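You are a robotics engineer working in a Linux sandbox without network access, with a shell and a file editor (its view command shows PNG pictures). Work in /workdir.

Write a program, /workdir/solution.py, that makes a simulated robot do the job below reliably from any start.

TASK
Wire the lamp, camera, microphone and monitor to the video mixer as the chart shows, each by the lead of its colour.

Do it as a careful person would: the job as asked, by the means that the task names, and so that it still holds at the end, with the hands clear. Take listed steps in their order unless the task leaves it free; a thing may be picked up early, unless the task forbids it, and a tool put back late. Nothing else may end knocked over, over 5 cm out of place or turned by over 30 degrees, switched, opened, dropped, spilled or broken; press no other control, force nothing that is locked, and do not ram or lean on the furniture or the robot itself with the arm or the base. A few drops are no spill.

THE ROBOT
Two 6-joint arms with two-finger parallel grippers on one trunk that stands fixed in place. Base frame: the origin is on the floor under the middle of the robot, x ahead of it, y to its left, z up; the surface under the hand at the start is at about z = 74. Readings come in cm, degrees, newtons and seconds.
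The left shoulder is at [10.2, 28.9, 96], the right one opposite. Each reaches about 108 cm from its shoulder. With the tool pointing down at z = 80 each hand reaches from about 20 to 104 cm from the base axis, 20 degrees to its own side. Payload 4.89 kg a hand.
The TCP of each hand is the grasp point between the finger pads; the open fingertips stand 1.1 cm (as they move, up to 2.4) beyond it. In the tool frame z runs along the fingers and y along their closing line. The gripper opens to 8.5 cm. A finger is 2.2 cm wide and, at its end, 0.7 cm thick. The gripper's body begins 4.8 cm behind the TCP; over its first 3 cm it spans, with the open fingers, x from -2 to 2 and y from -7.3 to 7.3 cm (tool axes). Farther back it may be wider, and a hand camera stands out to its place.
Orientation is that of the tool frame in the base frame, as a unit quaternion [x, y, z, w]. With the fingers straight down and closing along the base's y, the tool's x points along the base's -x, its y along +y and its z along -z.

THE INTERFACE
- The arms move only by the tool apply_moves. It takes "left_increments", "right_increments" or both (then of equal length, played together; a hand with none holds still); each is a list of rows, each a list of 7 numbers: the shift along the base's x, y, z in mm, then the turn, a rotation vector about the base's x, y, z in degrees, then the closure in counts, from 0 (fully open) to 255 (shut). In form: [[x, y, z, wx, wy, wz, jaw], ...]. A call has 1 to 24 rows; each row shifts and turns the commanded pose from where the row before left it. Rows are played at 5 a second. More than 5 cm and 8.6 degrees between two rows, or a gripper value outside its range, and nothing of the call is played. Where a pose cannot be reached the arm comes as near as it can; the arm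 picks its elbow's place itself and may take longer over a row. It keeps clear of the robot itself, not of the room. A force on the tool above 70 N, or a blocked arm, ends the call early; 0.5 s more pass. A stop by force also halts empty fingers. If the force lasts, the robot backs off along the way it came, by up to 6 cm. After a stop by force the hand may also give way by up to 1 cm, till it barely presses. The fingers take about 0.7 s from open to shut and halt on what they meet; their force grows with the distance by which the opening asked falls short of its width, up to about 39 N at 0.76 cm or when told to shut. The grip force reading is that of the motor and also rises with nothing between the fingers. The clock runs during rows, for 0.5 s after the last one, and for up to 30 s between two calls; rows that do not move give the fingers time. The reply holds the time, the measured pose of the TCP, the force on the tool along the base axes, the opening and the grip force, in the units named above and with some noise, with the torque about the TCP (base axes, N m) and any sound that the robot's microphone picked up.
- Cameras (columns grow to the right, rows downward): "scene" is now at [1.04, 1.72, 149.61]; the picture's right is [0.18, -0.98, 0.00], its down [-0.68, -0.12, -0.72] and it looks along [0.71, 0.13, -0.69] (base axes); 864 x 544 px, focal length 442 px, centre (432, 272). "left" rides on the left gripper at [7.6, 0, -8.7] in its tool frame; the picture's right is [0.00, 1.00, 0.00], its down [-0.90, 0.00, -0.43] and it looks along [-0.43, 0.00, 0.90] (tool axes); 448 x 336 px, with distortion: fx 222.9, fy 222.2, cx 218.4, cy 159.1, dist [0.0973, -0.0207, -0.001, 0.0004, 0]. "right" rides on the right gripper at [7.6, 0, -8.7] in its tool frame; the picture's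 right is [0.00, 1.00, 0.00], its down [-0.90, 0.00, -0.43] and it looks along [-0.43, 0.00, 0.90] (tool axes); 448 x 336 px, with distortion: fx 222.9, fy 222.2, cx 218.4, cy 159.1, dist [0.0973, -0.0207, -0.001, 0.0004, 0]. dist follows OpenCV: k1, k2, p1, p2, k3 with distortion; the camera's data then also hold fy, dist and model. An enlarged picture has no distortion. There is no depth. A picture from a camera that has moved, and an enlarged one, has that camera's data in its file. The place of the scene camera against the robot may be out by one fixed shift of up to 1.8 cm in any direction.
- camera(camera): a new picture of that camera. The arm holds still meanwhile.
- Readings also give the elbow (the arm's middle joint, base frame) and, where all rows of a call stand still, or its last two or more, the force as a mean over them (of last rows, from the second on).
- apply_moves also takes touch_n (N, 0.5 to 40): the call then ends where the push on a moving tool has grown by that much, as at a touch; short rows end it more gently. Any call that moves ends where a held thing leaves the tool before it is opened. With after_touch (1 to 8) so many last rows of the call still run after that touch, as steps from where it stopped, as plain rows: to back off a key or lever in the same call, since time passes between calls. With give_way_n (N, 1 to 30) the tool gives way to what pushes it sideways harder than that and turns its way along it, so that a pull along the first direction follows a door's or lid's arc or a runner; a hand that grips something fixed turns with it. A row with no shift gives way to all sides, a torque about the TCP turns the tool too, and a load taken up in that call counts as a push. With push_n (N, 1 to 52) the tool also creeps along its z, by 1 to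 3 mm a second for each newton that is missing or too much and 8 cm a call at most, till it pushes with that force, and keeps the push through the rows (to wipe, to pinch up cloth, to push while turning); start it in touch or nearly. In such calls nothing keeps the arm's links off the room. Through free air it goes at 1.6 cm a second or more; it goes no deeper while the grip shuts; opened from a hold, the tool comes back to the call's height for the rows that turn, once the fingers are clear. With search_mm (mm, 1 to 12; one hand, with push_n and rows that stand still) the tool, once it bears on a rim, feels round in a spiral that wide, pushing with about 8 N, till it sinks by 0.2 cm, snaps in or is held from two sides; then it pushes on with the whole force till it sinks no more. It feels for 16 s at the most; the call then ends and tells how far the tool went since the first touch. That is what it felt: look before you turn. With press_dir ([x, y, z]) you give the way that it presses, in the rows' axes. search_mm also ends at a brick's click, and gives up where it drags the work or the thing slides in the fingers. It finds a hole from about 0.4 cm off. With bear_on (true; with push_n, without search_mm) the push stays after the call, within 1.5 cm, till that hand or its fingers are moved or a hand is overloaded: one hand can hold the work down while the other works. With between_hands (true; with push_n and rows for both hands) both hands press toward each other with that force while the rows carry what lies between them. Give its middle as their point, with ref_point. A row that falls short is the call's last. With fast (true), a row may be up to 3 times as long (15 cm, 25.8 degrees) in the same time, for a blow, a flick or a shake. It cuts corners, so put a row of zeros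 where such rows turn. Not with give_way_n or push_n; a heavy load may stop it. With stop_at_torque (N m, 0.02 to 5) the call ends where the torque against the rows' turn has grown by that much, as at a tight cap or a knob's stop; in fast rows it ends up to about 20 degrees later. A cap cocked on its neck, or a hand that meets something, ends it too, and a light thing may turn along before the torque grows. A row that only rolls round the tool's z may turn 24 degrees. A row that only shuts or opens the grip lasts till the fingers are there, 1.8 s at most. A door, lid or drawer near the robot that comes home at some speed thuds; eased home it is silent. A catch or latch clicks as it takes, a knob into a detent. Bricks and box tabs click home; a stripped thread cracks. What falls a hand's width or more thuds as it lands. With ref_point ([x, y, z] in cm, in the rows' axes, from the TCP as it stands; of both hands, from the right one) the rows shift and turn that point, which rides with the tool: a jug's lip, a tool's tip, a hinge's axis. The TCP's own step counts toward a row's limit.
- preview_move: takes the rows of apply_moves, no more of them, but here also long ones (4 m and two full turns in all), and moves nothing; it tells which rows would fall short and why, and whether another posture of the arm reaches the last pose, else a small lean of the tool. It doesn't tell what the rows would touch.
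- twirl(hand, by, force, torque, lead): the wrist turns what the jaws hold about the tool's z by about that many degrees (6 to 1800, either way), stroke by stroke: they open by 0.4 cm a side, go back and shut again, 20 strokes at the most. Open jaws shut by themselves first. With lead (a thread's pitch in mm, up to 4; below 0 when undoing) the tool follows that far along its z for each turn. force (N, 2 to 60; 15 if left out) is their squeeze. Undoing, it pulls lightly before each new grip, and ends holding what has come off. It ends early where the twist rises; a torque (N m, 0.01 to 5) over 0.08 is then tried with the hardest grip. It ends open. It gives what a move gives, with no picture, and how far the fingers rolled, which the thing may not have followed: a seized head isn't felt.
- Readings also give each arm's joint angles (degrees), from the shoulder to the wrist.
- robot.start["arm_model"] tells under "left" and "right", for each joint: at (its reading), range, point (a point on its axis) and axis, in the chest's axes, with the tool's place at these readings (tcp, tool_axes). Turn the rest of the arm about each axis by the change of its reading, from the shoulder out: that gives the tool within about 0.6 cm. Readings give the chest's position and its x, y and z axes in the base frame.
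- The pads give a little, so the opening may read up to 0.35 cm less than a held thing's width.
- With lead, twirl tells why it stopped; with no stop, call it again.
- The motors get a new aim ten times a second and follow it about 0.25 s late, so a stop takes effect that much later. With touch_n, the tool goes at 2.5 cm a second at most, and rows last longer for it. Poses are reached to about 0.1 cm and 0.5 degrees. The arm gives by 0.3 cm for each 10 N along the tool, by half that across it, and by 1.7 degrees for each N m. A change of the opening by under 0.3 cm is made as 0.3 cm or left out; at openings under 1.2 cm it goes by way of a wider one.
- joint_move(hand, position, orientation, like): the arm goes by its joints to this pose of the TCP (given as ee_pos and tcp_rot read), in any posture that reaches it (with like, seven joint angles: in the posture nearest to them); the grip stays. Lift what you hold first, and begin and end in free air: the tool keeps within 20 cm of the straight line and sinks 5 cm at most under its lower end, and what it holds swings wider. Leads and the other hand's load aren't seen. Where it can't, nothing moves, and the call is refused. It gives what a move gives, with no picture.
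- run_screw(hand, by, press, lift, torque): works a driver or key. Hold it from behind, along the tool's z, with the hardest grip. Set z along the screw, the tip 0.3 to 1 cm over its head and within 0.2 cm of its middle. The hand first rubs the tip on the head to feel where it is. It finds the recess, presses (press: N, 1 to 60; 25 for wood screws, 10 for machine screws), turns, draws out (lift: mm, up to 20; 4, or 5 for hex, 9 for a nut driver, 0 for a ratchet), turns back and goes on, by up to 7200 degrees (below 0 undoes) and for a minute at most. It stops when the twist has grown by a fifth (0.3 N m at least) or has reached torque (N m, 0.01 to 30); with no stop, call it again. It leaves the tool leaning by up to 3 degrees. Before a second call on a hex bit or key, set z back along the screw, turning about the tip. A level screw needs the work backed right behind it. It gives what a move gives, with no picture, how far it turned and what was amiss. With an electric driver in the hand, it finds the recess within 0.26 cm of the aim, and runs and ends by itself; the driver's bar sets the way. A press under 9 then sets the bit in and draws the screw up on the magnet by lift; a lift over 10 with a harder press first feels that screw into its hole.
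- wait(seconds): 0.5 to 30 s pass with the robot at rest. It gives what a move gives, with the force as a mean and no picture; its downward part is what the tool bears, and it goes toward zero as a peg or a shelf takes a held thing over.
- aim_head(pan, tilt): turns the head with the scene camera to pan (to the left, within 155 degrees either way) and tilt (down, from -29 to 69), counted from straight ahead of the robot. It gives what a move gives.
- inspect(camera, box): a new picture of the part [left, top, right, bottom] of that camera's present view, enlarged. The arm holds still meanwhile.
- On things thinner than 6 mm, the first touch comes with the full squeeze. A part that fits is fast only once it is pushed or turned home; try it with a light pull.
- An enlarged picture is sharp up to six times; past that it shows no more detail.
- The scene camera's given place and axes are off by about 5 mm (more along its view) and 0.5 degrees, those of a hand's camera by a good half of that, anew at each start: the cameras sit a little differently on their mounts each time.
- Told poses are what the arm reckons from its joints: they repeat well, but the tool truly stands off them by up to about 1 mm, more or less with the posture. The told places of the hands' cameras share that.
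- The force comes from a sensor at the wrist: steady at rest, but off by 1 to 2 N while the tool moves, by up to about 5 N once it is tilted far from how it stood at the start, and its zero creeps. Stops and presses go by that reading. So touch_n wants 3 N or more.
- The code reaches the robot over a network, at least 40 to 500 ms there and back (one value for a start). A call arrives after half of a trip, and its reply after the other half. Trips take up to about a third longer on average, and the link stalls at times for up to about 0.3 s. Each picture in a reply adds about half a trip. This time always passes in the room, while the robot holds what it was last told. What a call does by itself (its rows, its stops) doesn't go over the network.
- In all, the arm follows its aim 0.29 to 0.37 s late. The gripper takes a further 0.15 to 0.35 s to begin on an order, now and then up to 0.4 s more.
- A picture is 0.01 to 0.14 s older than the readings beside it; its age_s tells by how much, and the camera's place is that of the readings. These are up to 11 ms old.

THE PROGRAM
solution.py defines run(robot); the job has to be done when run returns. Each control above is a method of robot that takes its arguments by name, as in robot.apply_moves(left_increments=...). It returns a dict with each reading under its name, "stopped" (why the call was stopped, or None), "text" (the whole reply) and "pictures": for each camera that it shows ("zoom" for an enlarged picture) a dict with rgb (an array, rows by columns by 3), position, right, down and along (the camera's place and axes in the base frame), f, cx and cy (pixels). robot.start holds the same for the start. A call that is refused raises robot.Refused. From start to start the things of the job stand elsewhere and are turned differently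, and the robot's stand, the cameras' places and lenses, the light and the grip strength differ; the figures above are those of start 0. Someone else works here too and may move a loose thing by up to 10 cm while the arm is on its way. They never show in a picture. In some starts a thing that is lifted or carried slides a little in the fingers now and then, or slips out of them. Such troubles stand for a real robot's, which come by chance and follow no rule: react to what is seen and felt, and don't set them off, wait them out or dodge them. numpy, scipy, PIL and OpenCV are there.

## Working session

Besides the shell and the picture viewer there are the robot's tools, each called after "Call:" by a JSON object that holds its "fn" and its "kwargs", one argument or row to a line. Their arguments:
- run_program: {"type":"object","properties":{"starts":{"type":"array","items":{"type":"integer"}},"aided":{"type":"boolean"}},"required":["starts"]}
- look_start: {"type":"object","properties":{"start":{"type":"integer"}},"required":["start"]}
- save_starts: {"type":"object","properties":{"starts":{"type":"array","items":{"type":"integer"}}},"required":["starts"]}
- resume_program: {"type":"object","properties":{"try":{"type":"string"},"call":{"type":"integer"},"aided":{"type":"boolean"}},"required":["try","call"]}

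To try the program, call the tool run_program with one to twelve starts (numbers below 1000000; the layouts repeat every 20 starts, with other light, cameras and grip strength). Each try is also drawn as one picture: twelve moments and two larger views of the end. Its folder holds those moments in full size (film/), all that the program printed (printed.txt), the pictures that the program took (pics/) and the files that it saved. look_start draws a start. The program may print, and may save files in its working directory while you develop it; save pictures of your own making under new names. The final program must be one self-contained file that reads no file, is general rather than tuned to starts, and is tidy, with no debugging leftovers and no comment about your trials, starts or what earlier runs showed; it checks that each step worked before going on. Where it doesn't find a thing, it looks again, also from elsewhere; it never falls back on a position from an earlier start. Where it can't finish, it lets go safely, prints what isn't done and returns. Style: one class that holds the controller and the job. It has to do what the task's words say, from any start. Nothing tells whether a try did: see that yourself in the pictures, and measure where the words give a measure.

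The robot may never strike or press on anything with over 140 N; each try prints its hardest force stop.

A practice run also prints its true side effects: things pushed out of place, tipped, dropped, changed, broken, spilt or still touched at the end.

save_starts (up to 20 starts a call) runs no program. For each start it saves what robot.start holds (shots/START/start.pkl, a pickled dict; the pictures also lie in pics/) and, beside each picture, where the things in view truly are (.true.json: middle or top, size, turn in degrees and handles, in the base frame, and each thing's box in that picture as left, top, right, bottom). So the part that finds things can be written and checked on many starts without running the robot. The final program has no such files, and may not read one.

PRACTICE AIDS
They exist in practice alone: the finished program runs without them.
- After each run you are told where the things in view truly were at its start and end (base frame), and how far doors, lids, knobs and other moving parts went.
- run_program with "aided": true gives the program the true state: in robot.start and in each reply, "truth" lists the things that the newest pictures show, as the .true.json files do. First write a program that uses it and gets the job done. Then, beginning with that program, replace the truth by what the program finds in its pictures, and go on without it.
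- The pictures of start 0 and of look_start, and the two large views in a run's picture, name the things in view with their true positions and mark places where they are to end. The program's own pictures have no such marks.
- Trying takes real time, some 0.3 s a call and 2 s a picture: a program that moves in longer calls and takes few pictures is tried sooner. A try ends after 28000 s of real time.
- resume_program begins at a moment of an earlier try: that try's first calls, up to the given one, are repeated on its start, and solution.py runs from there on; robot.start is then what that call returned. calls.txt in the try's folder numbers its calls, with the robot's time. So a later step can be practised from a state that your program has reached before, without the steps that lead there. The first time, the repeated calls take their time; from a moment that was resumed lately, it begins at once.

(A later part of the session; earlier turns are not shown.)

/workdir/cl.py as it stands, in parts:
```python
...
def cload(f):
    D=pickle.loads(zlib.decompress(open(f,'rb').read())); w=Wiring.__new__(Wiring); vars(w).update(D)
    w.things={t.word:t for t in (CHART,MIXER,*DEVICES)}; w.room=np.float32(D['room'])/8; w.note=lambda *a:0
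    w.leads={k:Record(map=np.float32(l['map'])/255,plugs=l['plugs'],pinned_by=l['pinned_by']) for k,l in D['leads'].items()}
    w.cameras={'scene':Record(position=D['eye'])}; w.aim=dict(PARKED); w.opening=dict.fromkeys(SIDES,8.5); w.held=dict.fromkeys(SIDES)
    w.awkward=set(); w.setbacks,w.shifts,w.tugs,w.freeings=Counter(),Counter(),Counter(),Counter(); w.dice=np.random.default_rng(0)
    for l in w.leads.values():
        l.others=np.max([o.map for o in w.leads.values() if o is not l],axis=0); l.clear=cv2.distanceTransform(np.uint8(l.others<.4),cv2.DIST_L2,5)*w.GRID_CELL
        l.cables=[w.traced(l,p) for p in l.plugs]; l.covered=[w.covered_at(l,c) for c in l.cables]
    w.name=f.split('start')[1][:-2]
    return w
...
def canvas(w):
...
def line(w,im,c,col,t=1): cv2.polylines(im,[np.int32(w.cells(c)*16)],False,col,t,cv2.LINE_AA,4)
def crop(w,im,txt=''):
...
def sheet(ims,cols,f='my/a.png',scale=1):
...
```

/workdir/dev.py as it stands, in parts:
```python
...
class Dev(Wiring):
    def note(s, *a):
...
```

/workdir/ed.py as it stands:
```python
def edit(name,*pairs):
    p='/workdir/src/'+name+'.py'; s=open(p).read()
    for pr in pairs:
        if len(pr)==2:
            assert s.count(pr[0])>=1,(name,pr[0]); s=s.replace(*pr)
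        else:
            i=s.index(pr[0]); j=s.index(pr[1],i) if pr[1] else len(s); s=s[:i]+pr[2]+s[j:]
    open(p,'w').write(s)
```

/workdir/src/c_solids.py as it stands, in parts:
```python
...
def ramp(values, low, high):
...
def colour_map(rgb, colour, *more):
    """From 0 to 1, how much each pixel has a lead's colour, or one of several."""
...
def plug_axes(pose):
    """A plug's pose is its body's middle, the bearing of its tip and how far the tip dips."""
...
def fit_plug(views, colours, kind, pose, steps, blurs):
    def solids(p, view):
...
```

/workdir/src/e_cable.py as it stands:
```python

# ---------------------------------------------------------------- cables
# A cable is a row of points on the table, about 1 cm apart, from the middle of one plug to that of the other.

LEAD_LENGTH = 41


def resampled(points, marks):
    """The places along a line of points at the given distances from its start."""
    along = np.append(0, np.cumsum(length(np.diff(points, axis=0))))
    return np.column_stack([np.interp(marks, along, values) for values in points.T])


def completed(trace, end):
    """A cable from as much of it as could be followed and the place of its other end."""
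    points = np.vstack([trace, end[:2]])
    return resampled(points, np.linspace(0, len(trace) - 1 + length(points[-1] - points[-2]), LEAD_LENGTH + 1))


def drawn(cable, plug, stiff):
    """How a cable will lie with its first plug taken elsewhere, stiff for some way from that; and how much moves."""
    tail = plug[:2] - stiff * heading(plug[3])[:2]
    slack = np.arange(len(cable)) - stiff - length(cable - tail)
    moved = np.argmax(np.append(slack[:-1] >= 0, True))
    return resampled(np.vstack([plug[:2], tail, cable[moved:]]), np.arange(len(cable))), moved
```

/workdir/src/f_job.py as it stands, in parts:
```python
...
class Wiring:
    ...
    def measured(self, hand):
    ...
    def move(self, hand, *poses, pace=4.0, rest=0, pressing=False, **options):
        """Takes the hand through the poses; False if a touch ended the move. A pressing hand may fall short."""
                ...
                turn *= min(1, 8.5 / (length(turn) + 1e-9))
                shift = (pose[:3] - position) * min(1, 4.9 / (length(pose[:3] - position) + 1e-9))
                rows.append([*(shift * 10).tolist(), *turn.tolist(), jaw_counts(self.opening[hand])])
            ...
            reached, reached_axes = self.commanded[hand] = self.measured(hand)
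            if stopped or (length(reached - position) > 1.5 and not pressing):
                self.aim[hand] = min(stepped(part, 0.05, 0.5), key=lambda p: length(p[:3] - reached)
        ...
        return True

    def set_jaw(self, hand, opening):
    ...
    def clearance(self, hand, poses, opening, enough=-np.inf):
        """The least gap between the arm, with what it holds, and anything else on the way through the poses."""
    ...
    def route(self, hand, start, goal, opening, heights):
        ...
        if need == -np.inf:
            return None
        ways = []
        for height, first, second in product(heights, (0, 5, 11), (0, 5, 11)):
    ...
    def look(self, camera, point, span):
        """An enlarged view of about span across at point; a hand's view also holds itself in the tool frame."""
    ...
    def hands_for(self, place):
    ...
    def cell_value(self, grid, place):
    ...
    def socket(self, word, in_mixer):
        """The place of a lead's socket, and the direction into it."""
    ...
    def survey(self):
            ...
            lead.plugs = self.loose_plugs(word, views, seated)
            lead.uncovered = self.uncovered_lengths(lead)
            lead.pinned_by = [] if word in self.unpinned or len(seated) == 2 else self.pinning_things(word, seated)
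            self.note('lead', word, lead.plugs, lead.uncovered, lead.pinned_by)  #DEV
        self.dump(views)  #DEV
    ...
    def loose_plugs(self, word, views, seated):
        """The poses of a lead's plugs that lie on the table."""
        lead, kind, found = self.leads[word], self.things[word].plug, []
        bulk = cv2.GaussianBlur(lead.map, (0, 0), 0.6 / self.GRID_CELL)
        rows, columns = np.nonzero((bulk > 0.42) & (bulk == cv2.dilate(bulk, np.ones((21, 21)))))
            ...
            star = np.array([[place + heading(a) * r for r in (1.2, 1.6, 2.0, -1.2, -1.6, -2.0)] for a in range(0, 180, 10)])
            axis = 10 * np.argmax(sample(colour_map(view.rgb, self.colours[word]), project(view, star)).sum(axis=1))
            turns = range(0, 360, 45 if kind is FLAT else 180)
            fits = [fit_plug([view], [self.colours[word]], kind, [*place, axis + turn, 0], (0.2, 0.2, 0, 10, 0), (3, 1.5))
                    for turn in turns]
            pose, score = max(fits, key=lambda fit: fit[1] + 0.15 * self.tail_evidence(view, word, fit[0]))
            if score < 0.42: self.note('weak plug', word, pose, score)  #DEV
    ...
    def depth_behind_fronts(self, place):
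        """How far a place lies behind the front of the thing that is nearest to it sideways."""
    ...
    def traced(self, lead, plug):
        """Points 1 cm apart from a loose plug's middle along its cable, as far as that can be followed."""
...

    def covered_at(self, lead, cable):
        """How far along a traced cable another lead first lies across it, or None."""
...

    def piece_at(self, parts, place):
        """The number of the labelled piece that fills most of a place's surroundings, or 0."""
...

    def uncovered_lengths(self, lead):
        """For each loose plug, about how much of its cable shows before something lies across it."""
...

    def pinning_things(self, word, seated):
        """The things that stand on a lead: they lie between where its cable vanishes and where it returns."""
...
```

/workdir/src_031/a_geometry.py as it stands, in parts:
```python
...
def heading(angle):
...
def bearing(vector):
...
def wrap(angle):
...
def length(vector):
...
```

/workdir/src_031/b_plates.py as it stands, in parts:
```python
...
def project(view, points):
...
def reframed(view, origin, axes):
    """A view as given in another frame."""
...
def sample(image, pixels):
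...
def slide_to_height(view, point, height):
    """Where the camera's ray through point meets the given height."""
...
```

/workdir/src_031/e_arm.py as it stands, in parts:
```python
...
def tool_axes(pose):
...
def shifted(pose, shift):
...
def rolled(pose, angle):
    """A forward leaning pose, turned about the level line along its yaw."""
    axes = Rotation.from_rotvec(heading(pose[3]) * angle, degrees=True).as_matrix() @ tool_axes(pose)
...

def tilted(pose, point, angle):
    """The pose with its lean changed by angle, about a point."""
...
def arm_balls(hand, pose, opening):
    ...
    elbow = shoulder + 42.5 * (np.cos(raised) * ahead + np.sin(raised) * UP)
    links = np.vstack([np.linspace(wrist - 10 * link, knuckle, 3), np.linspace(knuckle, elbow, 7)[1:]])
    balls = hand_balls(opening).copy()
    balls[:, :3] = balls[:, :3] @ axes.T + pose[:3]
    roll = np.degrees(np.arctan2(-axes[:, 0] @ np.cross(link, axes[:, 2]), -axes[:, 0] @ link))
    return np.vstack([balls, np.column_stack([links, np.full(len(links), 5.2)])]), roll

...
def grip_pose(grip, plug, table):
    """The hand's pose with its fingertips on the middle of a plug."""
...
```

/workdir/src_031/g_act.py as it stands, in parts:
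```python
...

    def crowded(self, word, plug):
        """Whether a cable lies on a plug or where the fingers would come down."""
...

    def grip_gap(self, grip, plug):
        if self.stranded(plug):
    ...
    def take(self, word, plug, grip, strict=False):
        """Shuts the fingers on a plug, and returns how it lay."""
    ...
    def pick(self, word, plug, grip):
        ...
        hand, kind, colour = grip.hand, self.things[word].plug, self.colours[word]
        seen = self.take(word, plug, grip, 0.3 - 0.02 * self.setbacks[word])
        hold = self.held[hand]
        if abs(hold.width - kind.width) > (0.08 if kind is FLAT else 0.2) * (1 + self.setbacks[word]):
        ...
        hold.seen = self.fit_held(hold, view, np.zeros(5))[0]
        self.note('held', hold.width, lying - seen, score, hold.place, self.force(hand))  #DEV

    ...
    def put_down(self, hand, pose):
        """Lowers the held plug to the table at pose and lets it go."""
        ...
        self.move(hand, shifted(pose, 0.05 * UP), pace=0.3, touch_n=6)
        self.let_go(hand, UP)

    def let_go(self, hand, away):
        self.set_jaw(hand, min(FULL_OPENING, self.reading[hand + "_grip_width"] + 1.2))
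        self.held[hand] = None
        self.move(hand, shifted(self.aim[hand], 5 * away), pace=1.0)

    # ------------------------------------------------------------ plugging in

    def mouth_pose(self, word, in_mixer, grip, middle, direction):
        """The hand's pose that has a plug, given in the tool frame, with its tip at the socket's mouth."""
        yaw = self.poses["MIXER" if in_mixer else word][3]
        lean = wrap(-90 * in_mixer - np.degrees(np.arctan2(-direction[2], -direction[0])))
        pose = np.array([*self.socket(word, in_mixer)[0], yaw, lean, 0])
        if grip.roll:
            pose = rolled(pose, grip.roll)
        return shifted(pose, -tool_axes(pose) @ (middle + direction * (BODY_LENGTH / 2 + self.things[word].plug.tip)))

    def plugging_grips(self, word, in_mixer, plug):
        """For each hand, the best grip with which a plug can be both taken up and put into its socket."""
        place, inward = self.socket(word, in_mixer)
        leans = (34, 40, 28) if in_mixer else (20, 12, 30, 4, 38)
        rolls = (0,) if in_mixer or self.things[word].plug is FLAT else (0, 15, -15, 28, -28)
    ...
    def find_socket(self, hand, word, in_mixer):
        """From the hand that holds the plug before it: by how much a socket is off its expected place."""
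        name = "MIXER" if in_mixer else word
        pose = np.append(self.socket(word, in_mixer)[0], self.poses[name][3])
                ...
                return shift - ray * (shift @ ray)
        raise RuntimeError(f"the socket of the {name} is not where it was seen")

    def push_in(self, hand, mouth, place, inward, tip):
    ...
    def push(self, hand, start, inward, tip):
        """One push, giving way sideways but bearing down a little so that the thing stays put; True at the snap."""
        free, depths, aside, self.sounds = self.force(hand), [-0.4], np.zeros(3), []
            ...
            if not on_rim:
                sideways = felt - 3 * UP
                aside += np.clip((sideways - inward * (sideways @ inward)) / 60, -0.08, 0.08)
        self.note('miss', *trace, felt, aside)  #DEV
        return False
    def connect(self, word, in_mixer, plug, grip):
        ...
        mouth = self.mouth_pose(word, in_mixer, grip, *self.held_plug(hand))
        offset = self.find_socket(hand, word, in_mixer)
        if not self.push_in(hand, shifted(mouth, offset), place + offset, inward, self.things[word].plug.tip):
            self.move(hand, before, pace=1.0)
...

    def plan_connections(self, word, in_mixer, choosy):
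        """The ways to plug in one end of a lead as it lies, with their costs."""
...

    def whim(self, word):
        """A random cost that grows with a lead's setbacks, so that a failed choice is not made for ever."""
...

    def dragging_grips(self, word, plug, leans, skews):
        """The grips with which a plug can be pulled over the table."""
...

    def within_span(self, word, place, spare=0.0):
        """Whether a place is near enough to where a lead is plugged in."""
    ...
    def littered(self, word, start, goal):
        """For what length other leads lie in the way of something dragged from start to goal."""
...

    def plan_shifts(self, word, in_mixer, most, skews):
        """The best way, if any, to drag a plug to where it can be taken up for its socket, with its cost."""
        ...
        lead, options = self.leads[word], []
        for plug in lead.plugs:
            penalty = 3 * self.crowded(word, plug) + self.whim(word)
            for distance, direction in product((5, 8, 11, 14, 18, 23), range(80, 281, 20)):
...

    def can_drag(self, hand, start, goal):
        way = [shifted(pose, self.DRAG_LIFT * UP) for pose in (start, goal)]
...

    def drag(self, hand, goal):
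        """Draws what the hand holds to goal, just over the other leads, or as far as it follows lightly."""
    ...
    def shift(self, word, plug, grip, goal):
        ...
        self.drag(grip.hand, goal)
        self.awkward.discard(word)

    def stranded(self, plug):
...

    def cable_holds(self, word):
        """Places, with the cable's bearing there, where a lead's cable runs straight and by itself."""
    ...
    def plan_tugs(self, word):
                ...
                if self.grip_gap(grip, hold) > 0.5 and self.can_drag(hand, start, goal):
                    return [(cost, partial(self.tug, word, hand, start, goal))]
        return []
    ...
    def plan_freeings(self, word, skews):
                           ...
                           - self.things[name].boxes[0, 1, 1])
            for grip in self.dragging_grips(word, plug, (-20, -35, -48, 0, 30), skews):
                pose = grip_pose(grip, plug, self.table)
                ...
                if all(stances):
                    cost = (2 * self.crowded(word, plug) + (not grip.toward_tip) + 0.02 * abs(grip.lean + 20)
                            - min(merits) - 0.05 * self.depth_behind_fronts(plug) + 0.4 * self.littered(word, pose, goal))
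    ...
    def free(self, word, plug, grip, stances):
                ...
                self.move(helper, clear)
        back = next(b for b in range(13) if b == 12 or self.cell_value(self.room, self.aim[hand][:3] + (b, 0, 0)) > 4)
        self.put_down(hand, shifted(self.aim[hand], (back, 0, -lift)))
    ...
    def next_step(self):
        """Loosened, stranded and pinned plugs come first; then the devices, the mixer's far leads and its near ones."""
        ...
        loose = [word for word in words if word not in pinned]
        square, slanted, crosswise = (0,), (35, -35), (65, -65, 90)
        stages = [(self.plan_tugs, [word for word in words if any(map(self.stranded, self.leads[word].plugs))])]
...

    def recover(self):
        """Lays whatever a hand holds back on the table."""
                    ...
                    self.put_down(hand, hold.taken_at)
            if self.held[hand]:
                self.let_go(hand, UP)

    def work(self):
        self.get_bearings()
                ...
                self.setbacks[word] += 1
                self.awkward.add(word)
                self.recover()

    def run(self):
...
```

View /workdir/my/a.png

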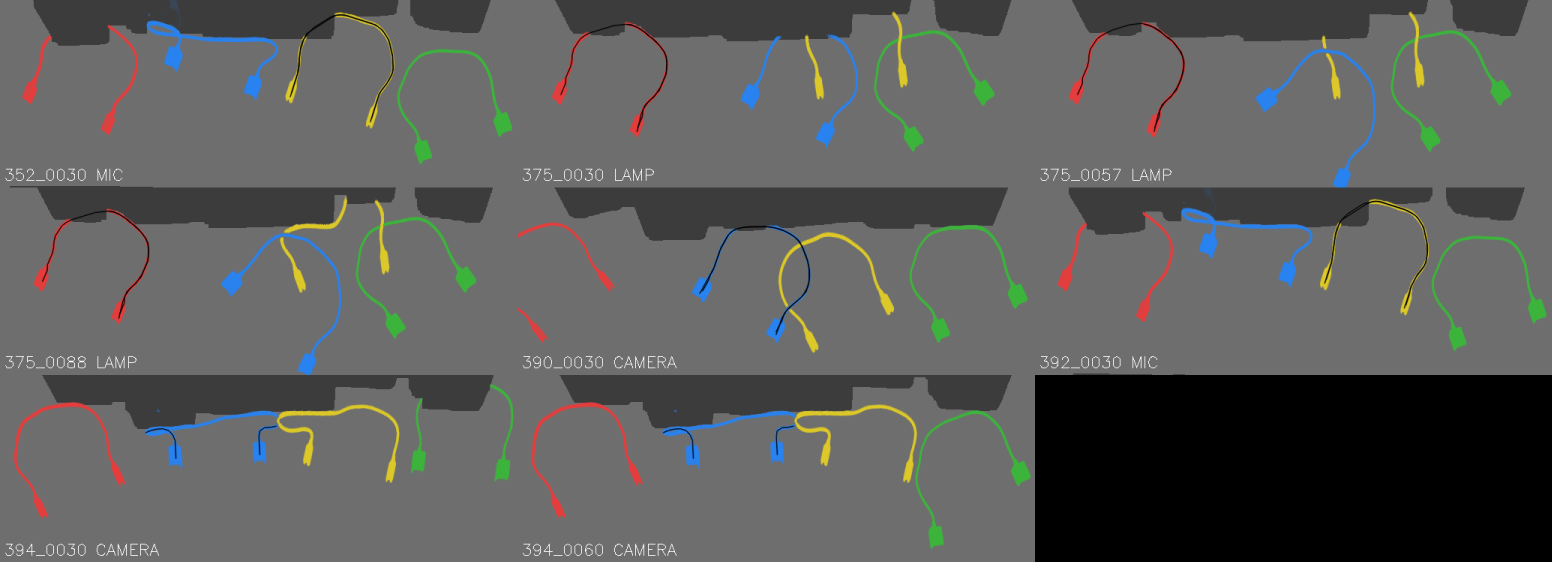

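```bash
cd /workdir && python - <<'E'
from ed import edit
open('src/e_cable.py','w').write('''
# ---------------------------------------------------------------- cables
# A cable is a row of points on the table, up to 1 cm apart, from the middle of one plug to that of the other.

LEAD_LENGTH = 41


def completed(trace, end):
    """A cable from as much of it as could be followed and the place of its other end."""
    points = np.vstack([trace, end[:2]])
    along = np.append(0, np.cumsum(length(np.diff(points, axis=0))))
    return np.column_stack([np.interp(np.linspace(0, along[-1], LEAD_LENGTH + 1), along, row) for row in points.T])


def drawn(cable, place):
    """How a cable will lie once its first point has been drawn to a place."""
    points = (cable @ (1, 1j)).tolist()
    link = abs(points[1] - points[0])
    for first in np.linspace(points[0], complex(*place[:2]), 4)[1:].tolist():
        points[0] = first
        for k in range(1, len(points)):
            step = points[k] - points[k - 1]
            points[k] = points[k - 1] + step / max(1, abs(step) / max(1, link))
    return np.column_stack([np.real(points), np.imag(points)])


def snag(end, place):
    """How badly a loose end, taken to a place, would hook a lead that lies across its cable."""
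    if end.covered is None:
        return 0
    crossing = np.append(end.cable[min(end.covered + 2, LEAD_LENGTH)], end.plug[2])
    turn = abs(wrap(bearing(place[:3] - crossing) - bearing(end.plug[:3] - crossing)))
    return ramp(length(place[:3] - crossing) - end.covered, -16, -2) * (1 + 5 * ramp(turn, 50, 110))

''')
edit('e_arm',('''    links = np.vstack([np.linspace(wrist - 10 * link, knuckle, 3), np.linspace(knuckle, elbow, 7)[1:]])
''','''    links = np.vstack([knuckle + np.outer((-12.7, -6.3, 0, 4.5), side * across), np.linspace(knuckle, elbow, 7)[1:]])
    radii = (5.6, 5.8, 6.4, 6.4, 6.0, 5.6, 5.6, 5.6, 5.6, 5.6)
'''),('np.column_stack([links, np.full(len(links), 5.2)])','np.column_stack([links, radii])'),
('''    """A forward leaning pose, turned about''','def tilted','''    """The pose, turned about the level line along its yaw."""
    axes = Rotation.from_rotvec(heading(pose[3]) * angle, degrees=True).as_matrix() @ tool_axes(pose)
    yaw, lean = pose[3] + wrap(bearing(axes[:, 2]) - pose[3]), np.degrees(np.arccos(-axes[2, 2]))
    return np.array([*pose[:3], yaw, lean, -bearing(axes[2] * (-1, 1, 1))])


'''))
edit('f_job',
('''            lead.uncovered = self.uncovered_lengths(lead)
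''','''            lead.ends = list(self.loose_ends(word))
'''),
("lead.plugs, lead.uncovered, lead.pinned_by)","lead.plugs, [(e.covered, e.crowded) for e in lead.ends], lead.pinned_by)"),
('''    def covered_at(''','''    def piece_at(''','''    def loose_ends(self, word):
        """For each loose plug: its cable, how far along that another lead first lies on it, and if it is crowded."""
        lead = self.leads[word]
        sockets = [self.socket(*seat)[0] for seat in self.home if seat[0] == word]
        for plug in lead.plugs:
            trace = self.traced(lead, plug)
            cells = self.cells(np.linspace(trace[:-1], trace[1:], 8, endpoint=False, axis=1))
            covered = np.any((sample(lead.map, cells) < 0.25) & (sample(lead.others, cells) > 0.5), axis=1)
            far_end = [other for other in (*lead.plugs, *sockets, trace[-1]) if other is not plug][0]
            yield Record(plug=plug, cable=completed(trace, far_end), crowded=self.crowded(word, plug),
                         covered=np.argmax(covered) if covered.any() else None)

    def crowded(self, word, plug):
        """Whether a cable lies on a plug or where the fingers would come down."""
        lead, kind = self.leads[word], self.things[word].plug
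        patch = np.array(list(product(np.arange(-1.2, 1.5, 0.2), np.linspace(-1, 1, 21) * (kind.width / 2 + 1.1), [0])))
        cells = self.cells(plug[:3] + patch @ plug_axes(plug).T)
        body = [slide_to_height(self.cameras["scene"], corner, self.table + 0.3)
                for corner in np.vstack(kind.solids[:2]) @ plug_axes(plug).T + plug[:3]]
        hull = cv2.convexHull(np.float32(self.cells(body)))
        beside = np.array([cv2.pointPolygonTest(hull, tuple(cell), True) * self.GRID_CELL < -0.25 for cell in cells])
        return np.sum((sample(lead.others, cells) > 0.4) | (beside & (sample(lead.map, cells) > 0.4))) > 5

'''),
('''    def uncovered_lengths''','''    def pinning_things''',''),
# both hands lose their lead over the measured pose at a stop
('''            if stopped or (length(reached''','''            if stopped:
                self.commanded[OTHER[hand]] = self.measured(OTHER[hand])
                self.aim[OTHER[hand]] = np.append(self.measured(OTHER[hand])[0], self.aim[OTHER[hand]][3:])
            if stopped or (length(reached'''),
('''min(1, 4.9 / (length(pose[:3] - position) + 1e-9))''','''min(1, max(4.9, pace) / (length(pose[:3] - position) + 1e-9))'''),
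('''            turns = range(0, 360, 45 if kind is FLAT else 180)
''','''            pose, score = max(fits''','''            shapes = [(BARREL, 0), (BARREL, 180)] + [(FLAT, turn) for turn in range(0, 360, 45) if kind is FLAT]
            fits = [fit_plug([view], [colour], shape, [*place, axis + turn, 0], (0.2, 0.2, 0, 10, 0), (3, 1.5))
                    for shape, turn in shapes]
'''),
('''        """The poses of a lead's plugs that lie on the table."""
        lead, kind, found = self.leads[word], self.things[word].plug, []
''','''        """The poses of a lead's plugs that lie on the table; a flat one on its edge looks like a round one."""
        lead, kind, colour, found = self.leads[word], self.things[word].plug, self.colours[word], []
'''),
('sample(colour_map(view.rgb, self.colours[word]), project(view, star))','sample(colour_map(view.rgb, colour), project(view, star))'),
('shapes = [(BARREL, 0), (BARREL, 180)] + [(FLAT, turn) for turn in range(0, 360, 45) if kind is FLAT]',
 'shapes = [(kind, turn) for turn in range(0, 360, 45 if kind is FLAT else 180)]\n            shapes += [(BARREL, turn) for turn in (0, 180) if kind is FLAT]'),
)
edit('g_act',
('''    def crowded(''','''    def grip_gap''',''),
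('''        seen = self.take(word, plug, grip, 0.3 - 0.02 * self.setbacks[word])
''','''        self.awkward.add(word)
        seen = self.take(word, plug, grip, strict=True)
'''),
('''        self.note('held', ''','''        self.awkward.discard(word)
        self.note('held', '''),
('''        self.let_go(hand, UP)

    def let_go(self, hand, away):''','''    # ------------------------------------------------------------ plugging in''','''        self.let_go(hand, UP)
        self.shake_off(hand)

    def let_go(self, hand, away):
        self.set_jaw(hand, np.clip(self.reading[hand + "_grip_width"] + 1.2, 2.4, FULL_OPENING))
        self.held[hand] = None
        self.move(hand, shifted(self.aim[hand], 5 * away), pace=1.0)

    def shake_off(self, hand):
        """Looks whether a cable clings to an open finger, and shakes it off."""
        pose, axes = self.aim[hand], tool_axes(self.aim[hand])
        half = self.reading[hand + "_grip_width"] / 2
        pads = np.array(list(product(np.linspace(-0.6, 1, 5), (-half, half), np.linspace(-1.2, 1.6, 15))))
        for _ in range(3):
            view = self.look(hand, pose[:3], 8)
            tint = sample(colour_map(view.rgb, *COLOURS), project(reframed(view, *view.tool), pads))
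            self.note('fingers', np.sum(tint > 0.5))  #DEV
            if np.sum(tint > 0.5) < 3:
                return
            self.move(hand, *[shifted(pose, -7 * axes[:, 2]), pose] * 3, pace=8, rest=1, fast=True)

'''),
('''        """From the hand that holds the plug before it: by how much a socket is off its expected place."""
''','''        """From the hand that holds the plug before it: by how much a socket is seen off its expected place."""
'''),
('''        raise RuntimeError(f"the socket of the {name} is not where it was seen")
''','''        return None
'''),
('''giving way sideways but bearing down a little so''','''giving way sideways but bearing down so'''),
('''                sideways = felt - 3 * UP
                aside += np.clip((sideways - inward * (sideways @ inward)) / 60, -0.08, 0.08)
''','''                sideways = felt - np.clip(push, 3, 9) * UP
                aside += np.clip((sideways - inward * (sideways @ inward)) / (60, 60, 36), -0.13, 0.13)
'''),
('''        offset = self.find_socket(hand, word, in_mixer)
''','''        for aside in (0, 1.5, -1.5):
            self.move(hand, shifted(before, aside * tool_axes(before)[:, 1] - 0.5 * abs(aside) * inward), pace=1.0)
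            if (offset := self.find_socket(hand, word, in_mixer)) is not None:
                break
        else:
            raise RuntimeError("the socket is not where it was seen")
        self.move(hand, before, pace=1.0)
'''),
('''    def plan_connections(''','''    def whim''','''    def disorder(self, word, cable, loose_ends):
        """How much trouble is in store if a lead lies so: on other leads, on plugs, or with a plug ill placed."""
        gaps = self.cell_value(self.leads[word].clear, cable)
        spaces = [length(cable - plug[:2]).min()
                  for other, lead in self.leads.items() if other != word for plug in lead.plugs]
        cost = 0.25 * np.sum(gaps < 1.5)
        for k in loose_ends:
            spaces.append(min(gaps[k], length(cable[8:-8] - cable[k]).min()))
            cost += 4 * ramp(self.edge_distance(cable[k]), 8, 2) + ramp(self.depth_behind_fronts(cable[k]), -13, -7)
        return cost + 2 * np.sum(ramp(np.array(spaces), 4.5, 1.5))

    def connection_cost(self, word, in_mixer, end, cable):
        """The cost of taking a loose end to its socket, with the lead lying as cable. Slack makes loops."""
        place, inward = self.socket(word, in_mixer)
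        tail, spread = place - 6 * inward, length(cable[-1] - place[:2])
        cost = snag(end, tail) + 0.03 * length(cable[0] - place[:2])
        if not in_mixer:
            cost += self.disorder(word, drawn(cable[4:], tail), [-1]) + np.interp(spread, (5, 15, 25), (5, 0.5, 0))
        return cost

    def plan_connections(self, word, in_mixer):
        """The ways to plug in one end of a lead as it lies, with their costs."""
        for end in self.leads[word].ends:
            cost = self.connection_cost(word, in_mixer, end, end.cable) + 5 * (end.crowded or word in self.awkward)
            for rank, grip in enumerate(self.plugging_grips(word, in_mixer, end.plug)):
                loops = grip_pose(grip, end.plug, self.table)[3] * (end.cable[-1, 1] - end.plug[1]) > 0
                yield (cost + 0.5 * rank + 0.6 * loops + self.whim(word),
                       partial(self.connect, word, in_mixer, end.plug, grip))

'''),
('''    def dragging_grips(''','''    def within_span''','''    def dragging_grips(self, word, end, leans, skews):
        """The grips with which a plug can be pulled over the table."""
        crowded = word in self.awkward or end.crowded
        for skew, toward_tip, lean, hand in product(skews, (True, False), leans, self.hands_for(end.plug)):
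            grip = Grip(hand, toward_tip, lean, OVER_CABLES if crowded or abs(skew) > 45 else 0.2, skew)
            if self.grip_gap(grip, end.plug) > (0.15 if skew else 0.5):
                yield grip

'''),
('''    def plan_shifts(''','''    def can_drag''','''    def resting_spots(self, word, end):
        """Where a loose end could be dragged to: the plug's pose, how the lead would lie, and the drag's cost."""
        for distance, direction in product((5, 8, 11, 14, 18, 23), range(80, 281, 20)):
            spot = np.array([*(end.plug[:3] + distance * heading(direction)), direction, 0])
            if self.cell_value(self.room, spot) > 4 and self.within_span(word, spot):
                cost = (0.03 * distance + abs(direction - 180) / 150 + abs(wrap(direction - end.plug[3])) / 150
                        + 0.1 * self.littered(word, end.plug, spot) + snag(end, spot) + 0.3 * self.whim(word))
                yield spot, drawn(end.cable, spot), cost

    def plan_shifts(self, word, in_mixer=None):
        """The best way, if any, to drag a plug so that its lead can be plugged in, or just lies tidier."""
        ends, options = self.leads[word].ends, []
        loose = (0, -1)[:len(ends)]
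        for end, other in zip(ends, ends[::-1]) if self.shifts[word] < 6 else ():
            grips = list(self.dragging_grips(word, end, (0, -20, 20, -35, 35), (0, 35, -35, 65, -65, 90)))
            if not grips:
                continue
            effort = 1 + 1.5 * self.shifts[word] + 1.5 * end.crowded + abs(grips[0].skew) / 25 + self.whim(word)
            present = self.disorder(word, end.cable, loose)
            other_ready = in_mixer is False and other is not end and any(self.plugging_grips(word, False, other.plug))
            for spot, cable, cost in self.resting_spots(word, end):
                cost, disorder = cost + effort, self.disorder(word, cable, loose)
                if in_mixer is not None:
                    cost += 0.4 * disorder
                    options.append((cost + self.connection_cost(word, in_mixer, end, cable), end, grips, spot, True))
                elif disorder < present - 0.7:
                    options.append((cost + 3 + 1.5 * (disorder - present), end, grips, spot, False))
                if other_ready and length(cable[-1] - other.plug[:2]) < 2:
                    cost += 5 * other.crowded + self.connection_cost(word, False, other, cable[::-1])
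                    options.append((cost, end, grips, spot, False))
        for cost, end, grips, spot, for_socket in sorted(options, key=lambda option: option[0]):
            if not for_socket or any(self.plugging_grips(word, in_mixer, shifted(spot, (1.5, 0, 0)))):
                for grip in grips[:8]:
                    start, goal = (grip_pose(grip, plug, self.table) for plug in (end.plug, spot))
                    if self.can_drag(grip.hand, start, goal):
                        return [(cost, partial(self.shift, word, end.plug, grip, goal))]
        return []

'''),
('''    def drag(self''','''    def cable_holds''','''    def drag(self, hand, goal, topple=False):
        """Draws what the hand holds to goal, just over the other leads, or as far as it follows lightly."""
        self.move(hand, shifted(self.aim[hand], self.DRAG_LIFT * UP), pace=1.0)
        self.move(hand, shifted(goal, self.DRAG_LIFT * UP), pace=1.5, touch_n=4.5)
        rest = shifted(self.aim[hand], UP * (goal[2] - self.aim[hand][2]))
        aslant = [shifted(rolled(rest, angle), 0.8 * UP) for angle in self.dice.permutation((50, -50)) if topple]
        self.put_down(hand, next((pose for pose in aslant if self.clearance(hand, [rest, pose], 3) > 0.3), rest))

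    def shift(self, word, plug, grip, goal):
        """Drags a plug elsewhere; a flat one that stands on its edge is laid on its face."""
        self.shifts[word] += 1
        self.take(word, plug, grip)
        self.drag(grip.hand, goal, topple=self.held[grip.hand].width < self.things[word].plug.width - 0.3)
        self.awkward.discard(word)

    def edge_distance(self, place):
        """How far a place is from the table's edge, or from other things than those to be wired."""
        return self.cell_value(self.room, place) + max(0, 10 + self.depth_behind_fronts(place))

    def stranded(self, plug):
        """Whether a plug lies at the table's edge or hangs over it."""
        return self.edge_distance(plug) < 1.5

'''),
('''        for plug in lead.plugs:
            names = sorted''','''        for end, plug in zip(lead.ends, lead.plugs):
            names = sorted'''),
('self.dragging_grips(word, plug, (-20','self.dragging_grips(word, end, (-20'),
('2 * self.crowded(word, plug) +','2 * end.crowded +'),
('self.cell_value(self.room, self.aim[hand][:3] + (b, 0, 0)) > 4)','self.edge_distance(self.aim[hand][:3] + (b, 0, 0)) > 6)'),
('''        square, slanted, crosswise =''','''    def recover''','''        stages = [[(self.plan_tugs, word) for word in words if any(map(self.stranded, self.leads[word].plugs))]]
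        stages += [[(partial(self.plan_freeings, skews=skews), word) for word in pinned]
                   for skews in ((0,), (35, -35), (65, -65, 90))]
        for in_mixer, group in ((False, loose), (False, pinned), (True, words[2:]), (True, words[:2])):
            if due := [word for word in group if (word, in_mixer) not in self.home]:
                plans = [partial(plan, in_mixer=in_mixer) for plan in (self.plan_connections, self.plan_shifts)]
                stages.append([*product((*plans, self.plan_tugs), due),
                               *((self.plan_shifts, word) for word in loose if due != [word])])
        for stage in stages:
            options = [(cost + 0.05 * abs(self.ports[word]), action) for plan, word in stage for cost, action in plan(word)]
            self.note('options', *[f'{a.func.__name__[0]}{a.args[0][:3]}:{c:.1f}' for c, a in options])  #DEV
            if options:
                return min(options, key=lambda option: option[0])[1]
        return None

'''),
('''                    return [(cost, partial(self.tug,''','''                    return [(cost + 20, partial(self.tug,'''),
('''            if self.held[hand]:
                self.let_go(hand, UP)
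''','''            if self.held[hand]:
                self.let_go(hand, UP)
                self.shake_off(hand)
'''),
)
s=open('cl.py').read().replace("l.cables=[w.traced(l,p) for p in l.plugs]; l.covered=[w.covered_at(l,c) for c in l.cables]","pass\n    for k,l in w.leads.items(): l.ends=list(w.loose_ends(k))")
open('cl.py','w').write(s)
E
cat > mock.py <<'E'
"""mock.py cachefile... : plays the planner against its own cable model"""
from cl import *
def redraw(w,C,order):
    M={}
    for k in order:
        m=np.zeros(w.room.shape,np.uint8); c=C[k]; line(w,m,c,255,3)
        P=[]
        for e,(a,b) in enumerate(((c[0],c[3]),(c[-1],c[-4]))):
            p=np.array([*a,w.table+.6,bearing(a-b)%360,0]); wd=w.things[k].plug.width/2
            cv2.fillConvexPoly(m,np.int32(w.cells(p[:3]+np.array([(-1.5,-wd,0),(1.5,-wd,0),(1.5,wd,0),(-1.5,wd,0)])@plug_axes(p).T)),255)
            if e==0 or (k,False) not in w.home: P.append(p)
        if (k,True) in w.home: m[:]=0; P=[]
        m=np.float32(m)/255
        for o in M: M[o]*=1-m
        M[k]=m; w.leads[k]=Record(plugs=P,pinned_by=[])
    for k,l in w.leads.items(): l.map=M[k]
    for k,l in w.leads.items():
        l.others=np.max([o.map for o in w.leads.values() if o is not l],axis=0); l.clear=cv2.distanceTransform(np.uint8(l.others<.4),cv2.DIST_L2,5)*w.GRID_CELL
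    for k,l in w.leads.items(): l.ends=list(w.loose_ends(k))
def play(f):
    w=cload(f); ims=[]; C={}; order=list(w.leads); txt=[]
    order.sort(key=lambda k:-any(e.covered is not None for e in w.leads[k].ends))
    for k,l in w.leads.items(): C[k]=l.ends[0].cable
    notes=[]; w.note=lambda *a:notes.append(' '.join(a[1:]))
    for step in range(16):
        t=time.time(); a=w.next_step()
        if a is None: break
        k=a.args[0]; n=a.func.__name__; im=canvas(w); l=w.leads[k]
        if n not in ('connect','shift'): txt.append(n); break
        plug=a.args[2 if n=='connect' else 1]; e=[e for e in l.ends if e.plug is plug][0]
        if n=='connect':
            place,inward=w.socket(k,a.args[1]); w.home[k,a.args[1]]=Record(gap=0,presses=0); w.shifts[k]=0; goal=place
            if not a.args[1]: C[k]=np.vstack([(place-np.outer((2,3,4,5),inward))[:,:2],drawn(e.cable[4:],place-6*inward)])[::-1]
        else: goal=a.args[3]; C[k]=drawn(e.cable,goal)
        if e.covered is None: order.remove(k); order.append(k)
        cv2.arrowedLine(im,tuple(w.cells(plug).astype(int)),tuple(w.cells(goal).astype(int)),(255,255,255),1,tipLength=.1)
        best=min(float(x.split(':')[1]) for x in notes[-1].split())
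        txt.append(f"{'M' if n=='connect' and a.args[1] else n[0]}{k[:3]}:{best}"); ims.append(crop(w,im,txt[-1]))
        if '-v' in sys.argv: print(notes[-1],round(time.time()-t,1))
        redraw(w,C,order)
    print(w.name,*txt); return ims
if __name__=='__main__':
    ims=[]
    for a in sys.argv[1:]:
        if a[0]!='-': ims+=play(glob.glob(f'cache/*{a}*')[0])
    sheet(ims,4,scale=.6)
E
ls cache | grep -E "386|392" | head -30 | tr '\n' ' '; python mock.py 386_0060 -v
```

```text
031_start386_0030.z 031_start386_0059.z 031_start386_0089.z 031_start386_0130.z 031_start386_0159.z 031_start386_0177.z 031_start386_0208.z 031_start386_0226.z 031_start386_0254.z 031_start386_0284.z 031_start386_0293.z 031_start386_0311.z 031_start386_0338.z 031_start386_0352.z 031_start386_0366.z 031_start386_0384.z 031_start386_0393.z 031_start386_0407.z 031_start386_0425.z 031_start386_0453.z 031_start386_0482.z 031_start386_0490.z 031_start386_0499.z 031_start386_0526.z 031_start386_0538.z 031_start386_0546.z 031_start392_0030.z 031_start392_0059.z 031_start392_0091.z 031_start392_0123.z Traceback (most recent call last):
  File "/workdir/mock.py", line 45, in <module>
    if a[0]!='-': ims+=play(glob.glob(f'cache/*{a}*')[0])
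                            ~~~~~~~~~~~~~~~~~~~~~~~~~^^^
IndexError: list index out of range
```

View /workdir/my/a.png

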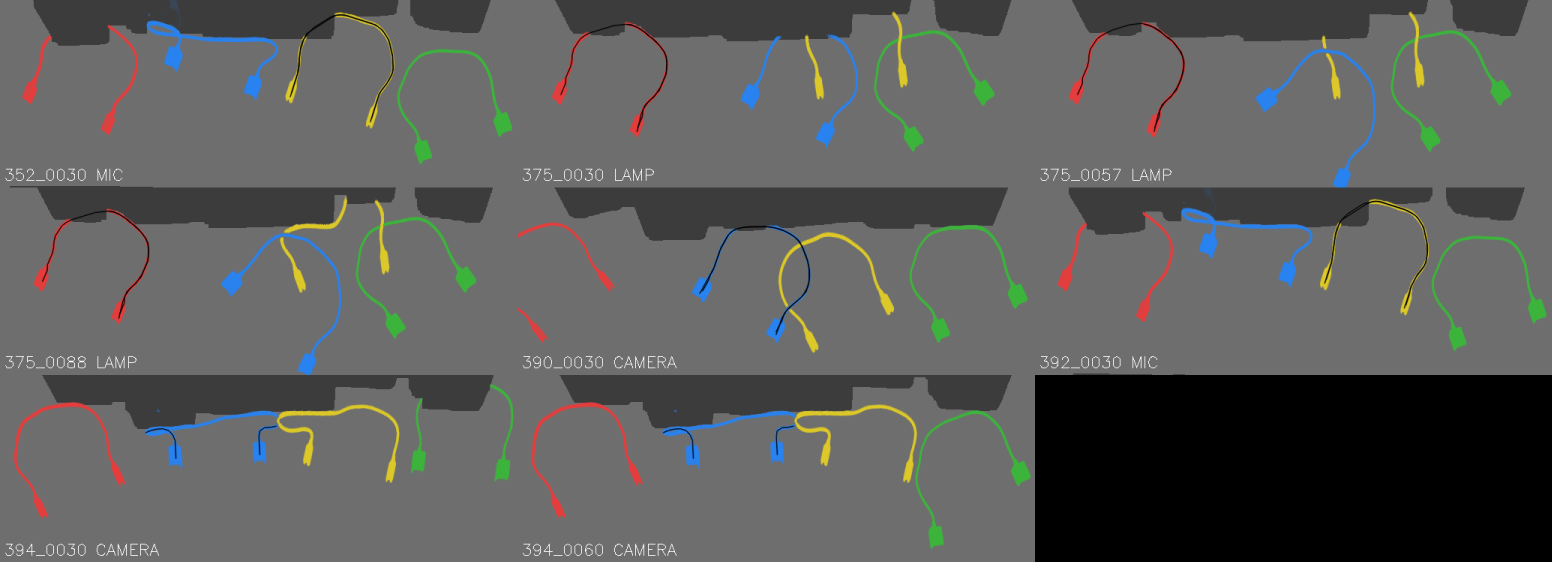

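```bash
cd /workdir && rm my/a.png; python mock.py 386_0059 -v
```

```text
cCAM:15.4 cCAM:15.9 cMIC:4.5 cMIC:4.4 cMIC:8.7 cMIC:9.2 cMON:1.2 cMON:3.4 cMON:3.9 sCAM:7.1 sMIC:7.3 sLAM:7.1 sMON:2.8 tCAM:15.7 tMIC:14.7 tLAM:17.9 tMON:15.6 sMIC:1.5 sLAM:2.1 sMON:3.4 4.5
cCAM:15.4 cCAM:15.9 cMIC:4.8 cMIC:4.7 cMIC:8.7 cMIC:9.2 sCAM:7.4 sMIC:7.8 sLAM:7.4 tCAM:16.4 tMIC:14.8 tLAM:15.6 sMIC:1.8 sLAM:2.4 3.1
cCAM:13.7 cCAM:14.2 cMIC:8.1 cMIC:8.6 cMIC:4.9 cMIC:4.8 sCAM:6.1 sMIC:8.2 sLAM:6.8 tCAM:16.4 tMIC:14.9 tLAM:15.6 sCAM:3.1 sLAM:3.4 3.6
cCAM:3.3 cCAM:3.8 cCAM:9.8 cCAM:10.3 cMIC:8.1 cMIC:8.6 cMIC:4.4 cMIC:4.3 sCAM:5.5 sMIC:7.8 sLAM:6.5 tCAM:16.6 tMIC:14.9 tLAM:15.6 sLAM:3.1 3.6
cCAM:3.6 cCAM:4.1 cCAM:9.8 cCAM:10.3 cMIC:8.1 cMIC:8.6 cMIC:4.4 cMIC:4.3 cLAM:4.3 sCAM:5.5 sMIC:7.8 sLAM:7.1 tCAM:16.6 tMIC:14.9 tLAM:16.0 sCAM:4.6 sLAM:7.6 3.4
cMIC:8.1 cMIC:8.6 cMIC:4.4 cMIC:4.3 cLAM:5.3 sMIC:7.8 sLAM:8.1 tMIC:14.9 tLAM:16.0 sCAM:3.8 sLAM:3.9 2.6
cMIC:8.3 cMIC:8.8 cMIC:3.9 cMIC:3.8 cLAM:5.3 sMIC:7.0 sLAM:7.9 tMIC:14.8 tLAM:16.0 sLAM:3.9 2.7
cLAM:5.3 sLAM:7.7 tLAM:16.0 1.3
cMON:1.1 cMON:1.6 sLAM:9.5 sMON:2.9 tLAM:16.0 tMON:15.4 sLAM:3.9 1.7
sLAM:9.5 tLAM:16.0 0.7
cLAM:7.0 cLAM:7.5 sLAM:10.4 tLAM:15.0 0.9
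cCAM:1.5 cCAM:2.0 cMIC:6.7 cMIC:7.2 sCAM:3.5 sMIC:9.9 tCAM:15.5 tMIC:14.7 1.4
cMIC:1.6 cMIC:2.1 sMIC:3.3 tMIC:14.9 0.4
386_0059 cMON:1.2 sMIC:1.8 sCAM:3.1 sLAM:3.1 cCAM:3.6 sCAM:3.8 cMIC:3.8 cLAM:5.3 MMON:1.1 sLAM:9.5 MLAM:7.0 MCAM:1.5 MMIC:1.6
```

View /workdir/my/a.png

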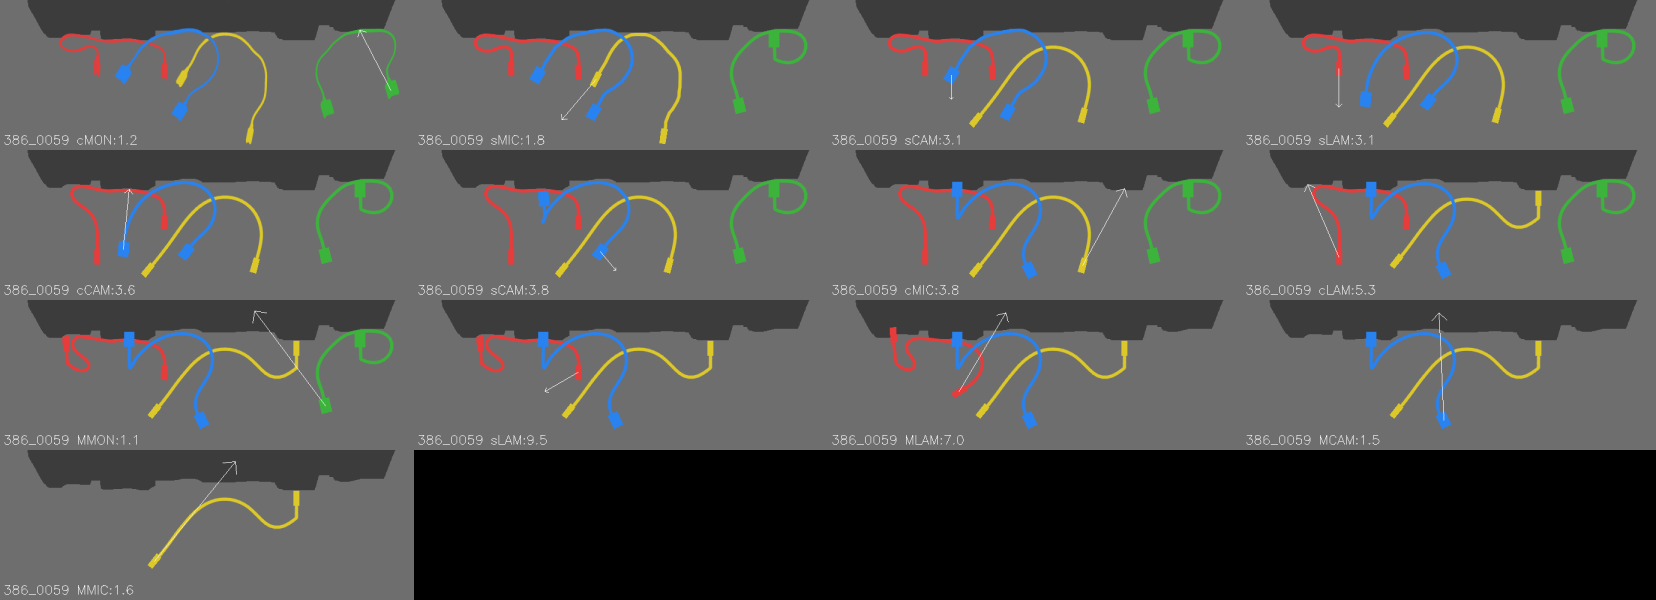

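```bash
cd /workdir && python - <<'E'
from ed import edit
edit('g_act',
('''    def disorder(''','''    def connection_cost''','''    def overlap(self, word, cable):
        """How much a lead that lies so is in the way of the other leads and their plugs."""
        spaces = [length(cable - plug[:2]).min()
                  for other, lead in self.leads.items() if other != word for plug in lead.plugs]
        crossing = self.cell_value(self.leads[word].clear, cable) < 1.5
        return 0.25 * crossing.sum() + 2 * ramp(np.array(spaces), 4.5, 1.5).sum()

    def disorder(self, word, cable, loose_ends):
        """How much trouble is in store if a lead lies so, with its loose plugs at the given points of the cable."""
        cost = self.overlap(word, cable)
        for place in cable[loose_ends]:
            space = min(self.cell_value(self.leads[word].clear, place), length(cable[8:-8] - place).min())
            cost += (2 * ramp(space, 4.5, 1.5) + 4 * ramp(self.edge_distance(place), 8, 2)
                     + ramp(self.depth_behind_fronts(place), -13, -7))
        return cost

'''),
('loose = (0, -1)[:len(ends)]','loose = [0, -1][:len(ends)]'),
('''                elif disorder < present - 0.7:
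                    options.append((cost + 3 + 1.5 * (disorder - present), end, grips, spot, False))
''','''                elif self.overlap(word, cable) < self.overlap(word, end.cable) - 0.7:
                    options.append((cost + 4.5 + 1.5 * (disorder - present), end, grips, spot, False))
'''),
('cost + 20, partial','cost + 30, partial'))
E
cat > t36.py <<'E'
from mock import *
done=set(); ims={}
for f in sorted(glob.glob('cache/*.z'),key=lambda f:(-int(f[6:9]),f)):
    n=int(f.split('start')[1][:3])%20
    if n in done or n%2!=int(sys.argv[1]): continue
    D=pickle.loads(zlib.decompress(open(f,'rb').read()))
    if all(not l['pinned_by'] and len(l['plugs'])+((k,False) in D['home'])==2 for k,l in D['leads'].items()):
        done.add(n); print(n,end=' '); sheet(play(f),4,f'my/mock{n}.png',.6)
E
python t36.py 0 > my/o0 & python t36.py 1 > my/o1; wait; sort -n my/o0 my/o1
```

```text
0 340_0095 cMON:1.5 cMIC:2.8 cLAM:3.0 cCAM:3.0 MLAM:1.7 MMON:7.6 MMIC:0.7 MCAM:1.8
2 362_0058 cLAM:2.1 sMIC:2.3 cMIC:1.2 cMON:2.3 cCAM:2.7 MLAM:1.1 MMON:1.4 MMIC:0.8 MCAM:0.9
3 383_0060 cCAM:0.6 cMON:1.6 cMIC:1.3 sLAM:2.8 cLAM:1.3 MLAM:1.3 MMON:1.8 MCAM:0.8 MMIC:0.9
4 384_0092 cLAM:1.1 cMIC:2.7 cCAM:4.0 sMIC:9.0 sMON:8.7 sMON:2.8 cMON:1.5 MMON:1.2 MLAM:1.6 MCAM:1.0 sMIC:4.1 MMIC:0.8
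5 365_0058 sCAM:1.8 cMON:1.9 cLAM:2.3 cCAM:3.5 cMIC:1.2 MMON:1.1 MLAM:2.0 MCAM:1.0 MMIC:1.5
6 386_0059 cMON:1.2 sLAM:3.9 cMIC:4.3 sLAM:4.8 cLAM:3.2 sCAM:7.0 cCAM:4.1 MMON:1.1 MLAM:7.1 MCAM:0.8 MMIC:1.3
7 327_0072 cMON:2.3 cMIC:2.4 cLAM:4.1 cCAM:5.6 MLAM:1.1 MMON:1.9 MMIC:1.0 MCAM:1.7
8 388_0168 sMIC:-0.4 cLAM:1.1 cMIC:3.2 cCAM:4.4 MMON:1.2 MLAM:1.2 MMIC:1.6 MCAM:1.0
9 389_0030 cMON:1.4 cLAM:2.1 cMIC:2.2 cCAM:2.2 MMON:1.2 MLAM:7.0 MCAM:1.5 sMIC:2.2 MMIC:0.9
10 390_0059 cLAM:0.9 cMON:1.2 cMIC:2.6 cCAM:1.4 MMON:1.2 MLAM:1.6 MMIC:0.8 MCAM:0.9
11 371_0030 sCAM:-0.3 cCAM:1.1 sLAM:2.6 cLAM:1.5 cMON:5.3 sMON:5.1 sMIC:10.9 sMIC:5.9 cMIC:1.2 MMON:1.2 MLAM:2.1 MCAM:0.8 MMIC:1.3
12 392_0091 cMIC:1.4 cMON:1.6 sCAM:2.9 sCAM:2.7 cCAM:0.8 sLAM:3.2 cLAM:1.4 MLAM:1.2 MMON:1.3 MMIC:0.8 MCAM:1.5
13 373_0057 cLAM:2.2 cCAM:1.3 sMIC:2.6 cMIC:2.8 cMON:2.7 MLAM:1.5 MMON:7.2 MCAM:1.0 MMIC:1.5
14 394_0060 sMON:-1.0 sCAM:-0.9 cLAM:1.1 cMON:1.8 cMIC:1.4 sCAM:4.3 cCAM:1.8 MMON:1.4 MLAM:1.5 MMIC:0.8 MCAM:0.9
15 375_0147 sCAM:-3.0 cCAM:1.4 cLAM:1.9 cMON:1.9 cMIC:4.7 MMON:1.1 MLAM:1.3 MCAM:1.0 MMIC:1.0
16 396_0059 cLAM:1.1 cMON:1.9 cCAM:3.4 cMIC:3.6 MLAM:1.5 MMON:6.9 MCAM:1.5 MMIC:1.6
17 357_0034 cMIC:1.3 cMON:2.6 cCAM:3.4 sCAM:4.8 cLAM:9.4 MMON:1.5 MLAM:7.5 MCAM:0.9 MMIC:1.3
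18 378_0030 cLAM:1.4 cMON:1.4 sCAM:2.6 sCAM:-0.1 sMIC:2.9 cMIC:2.3 cCAM:2.7 MLAM:1.8 MMON:1.9 MMIC:0.8 MCAM:1.7
19 379_0030 cLAM:1.3 cMON:1.4 cCAM:2.3 cMIC:1.1 MLAM:1.3 MMON:2.0 MCAM:1.4 MMIC:1.4
```

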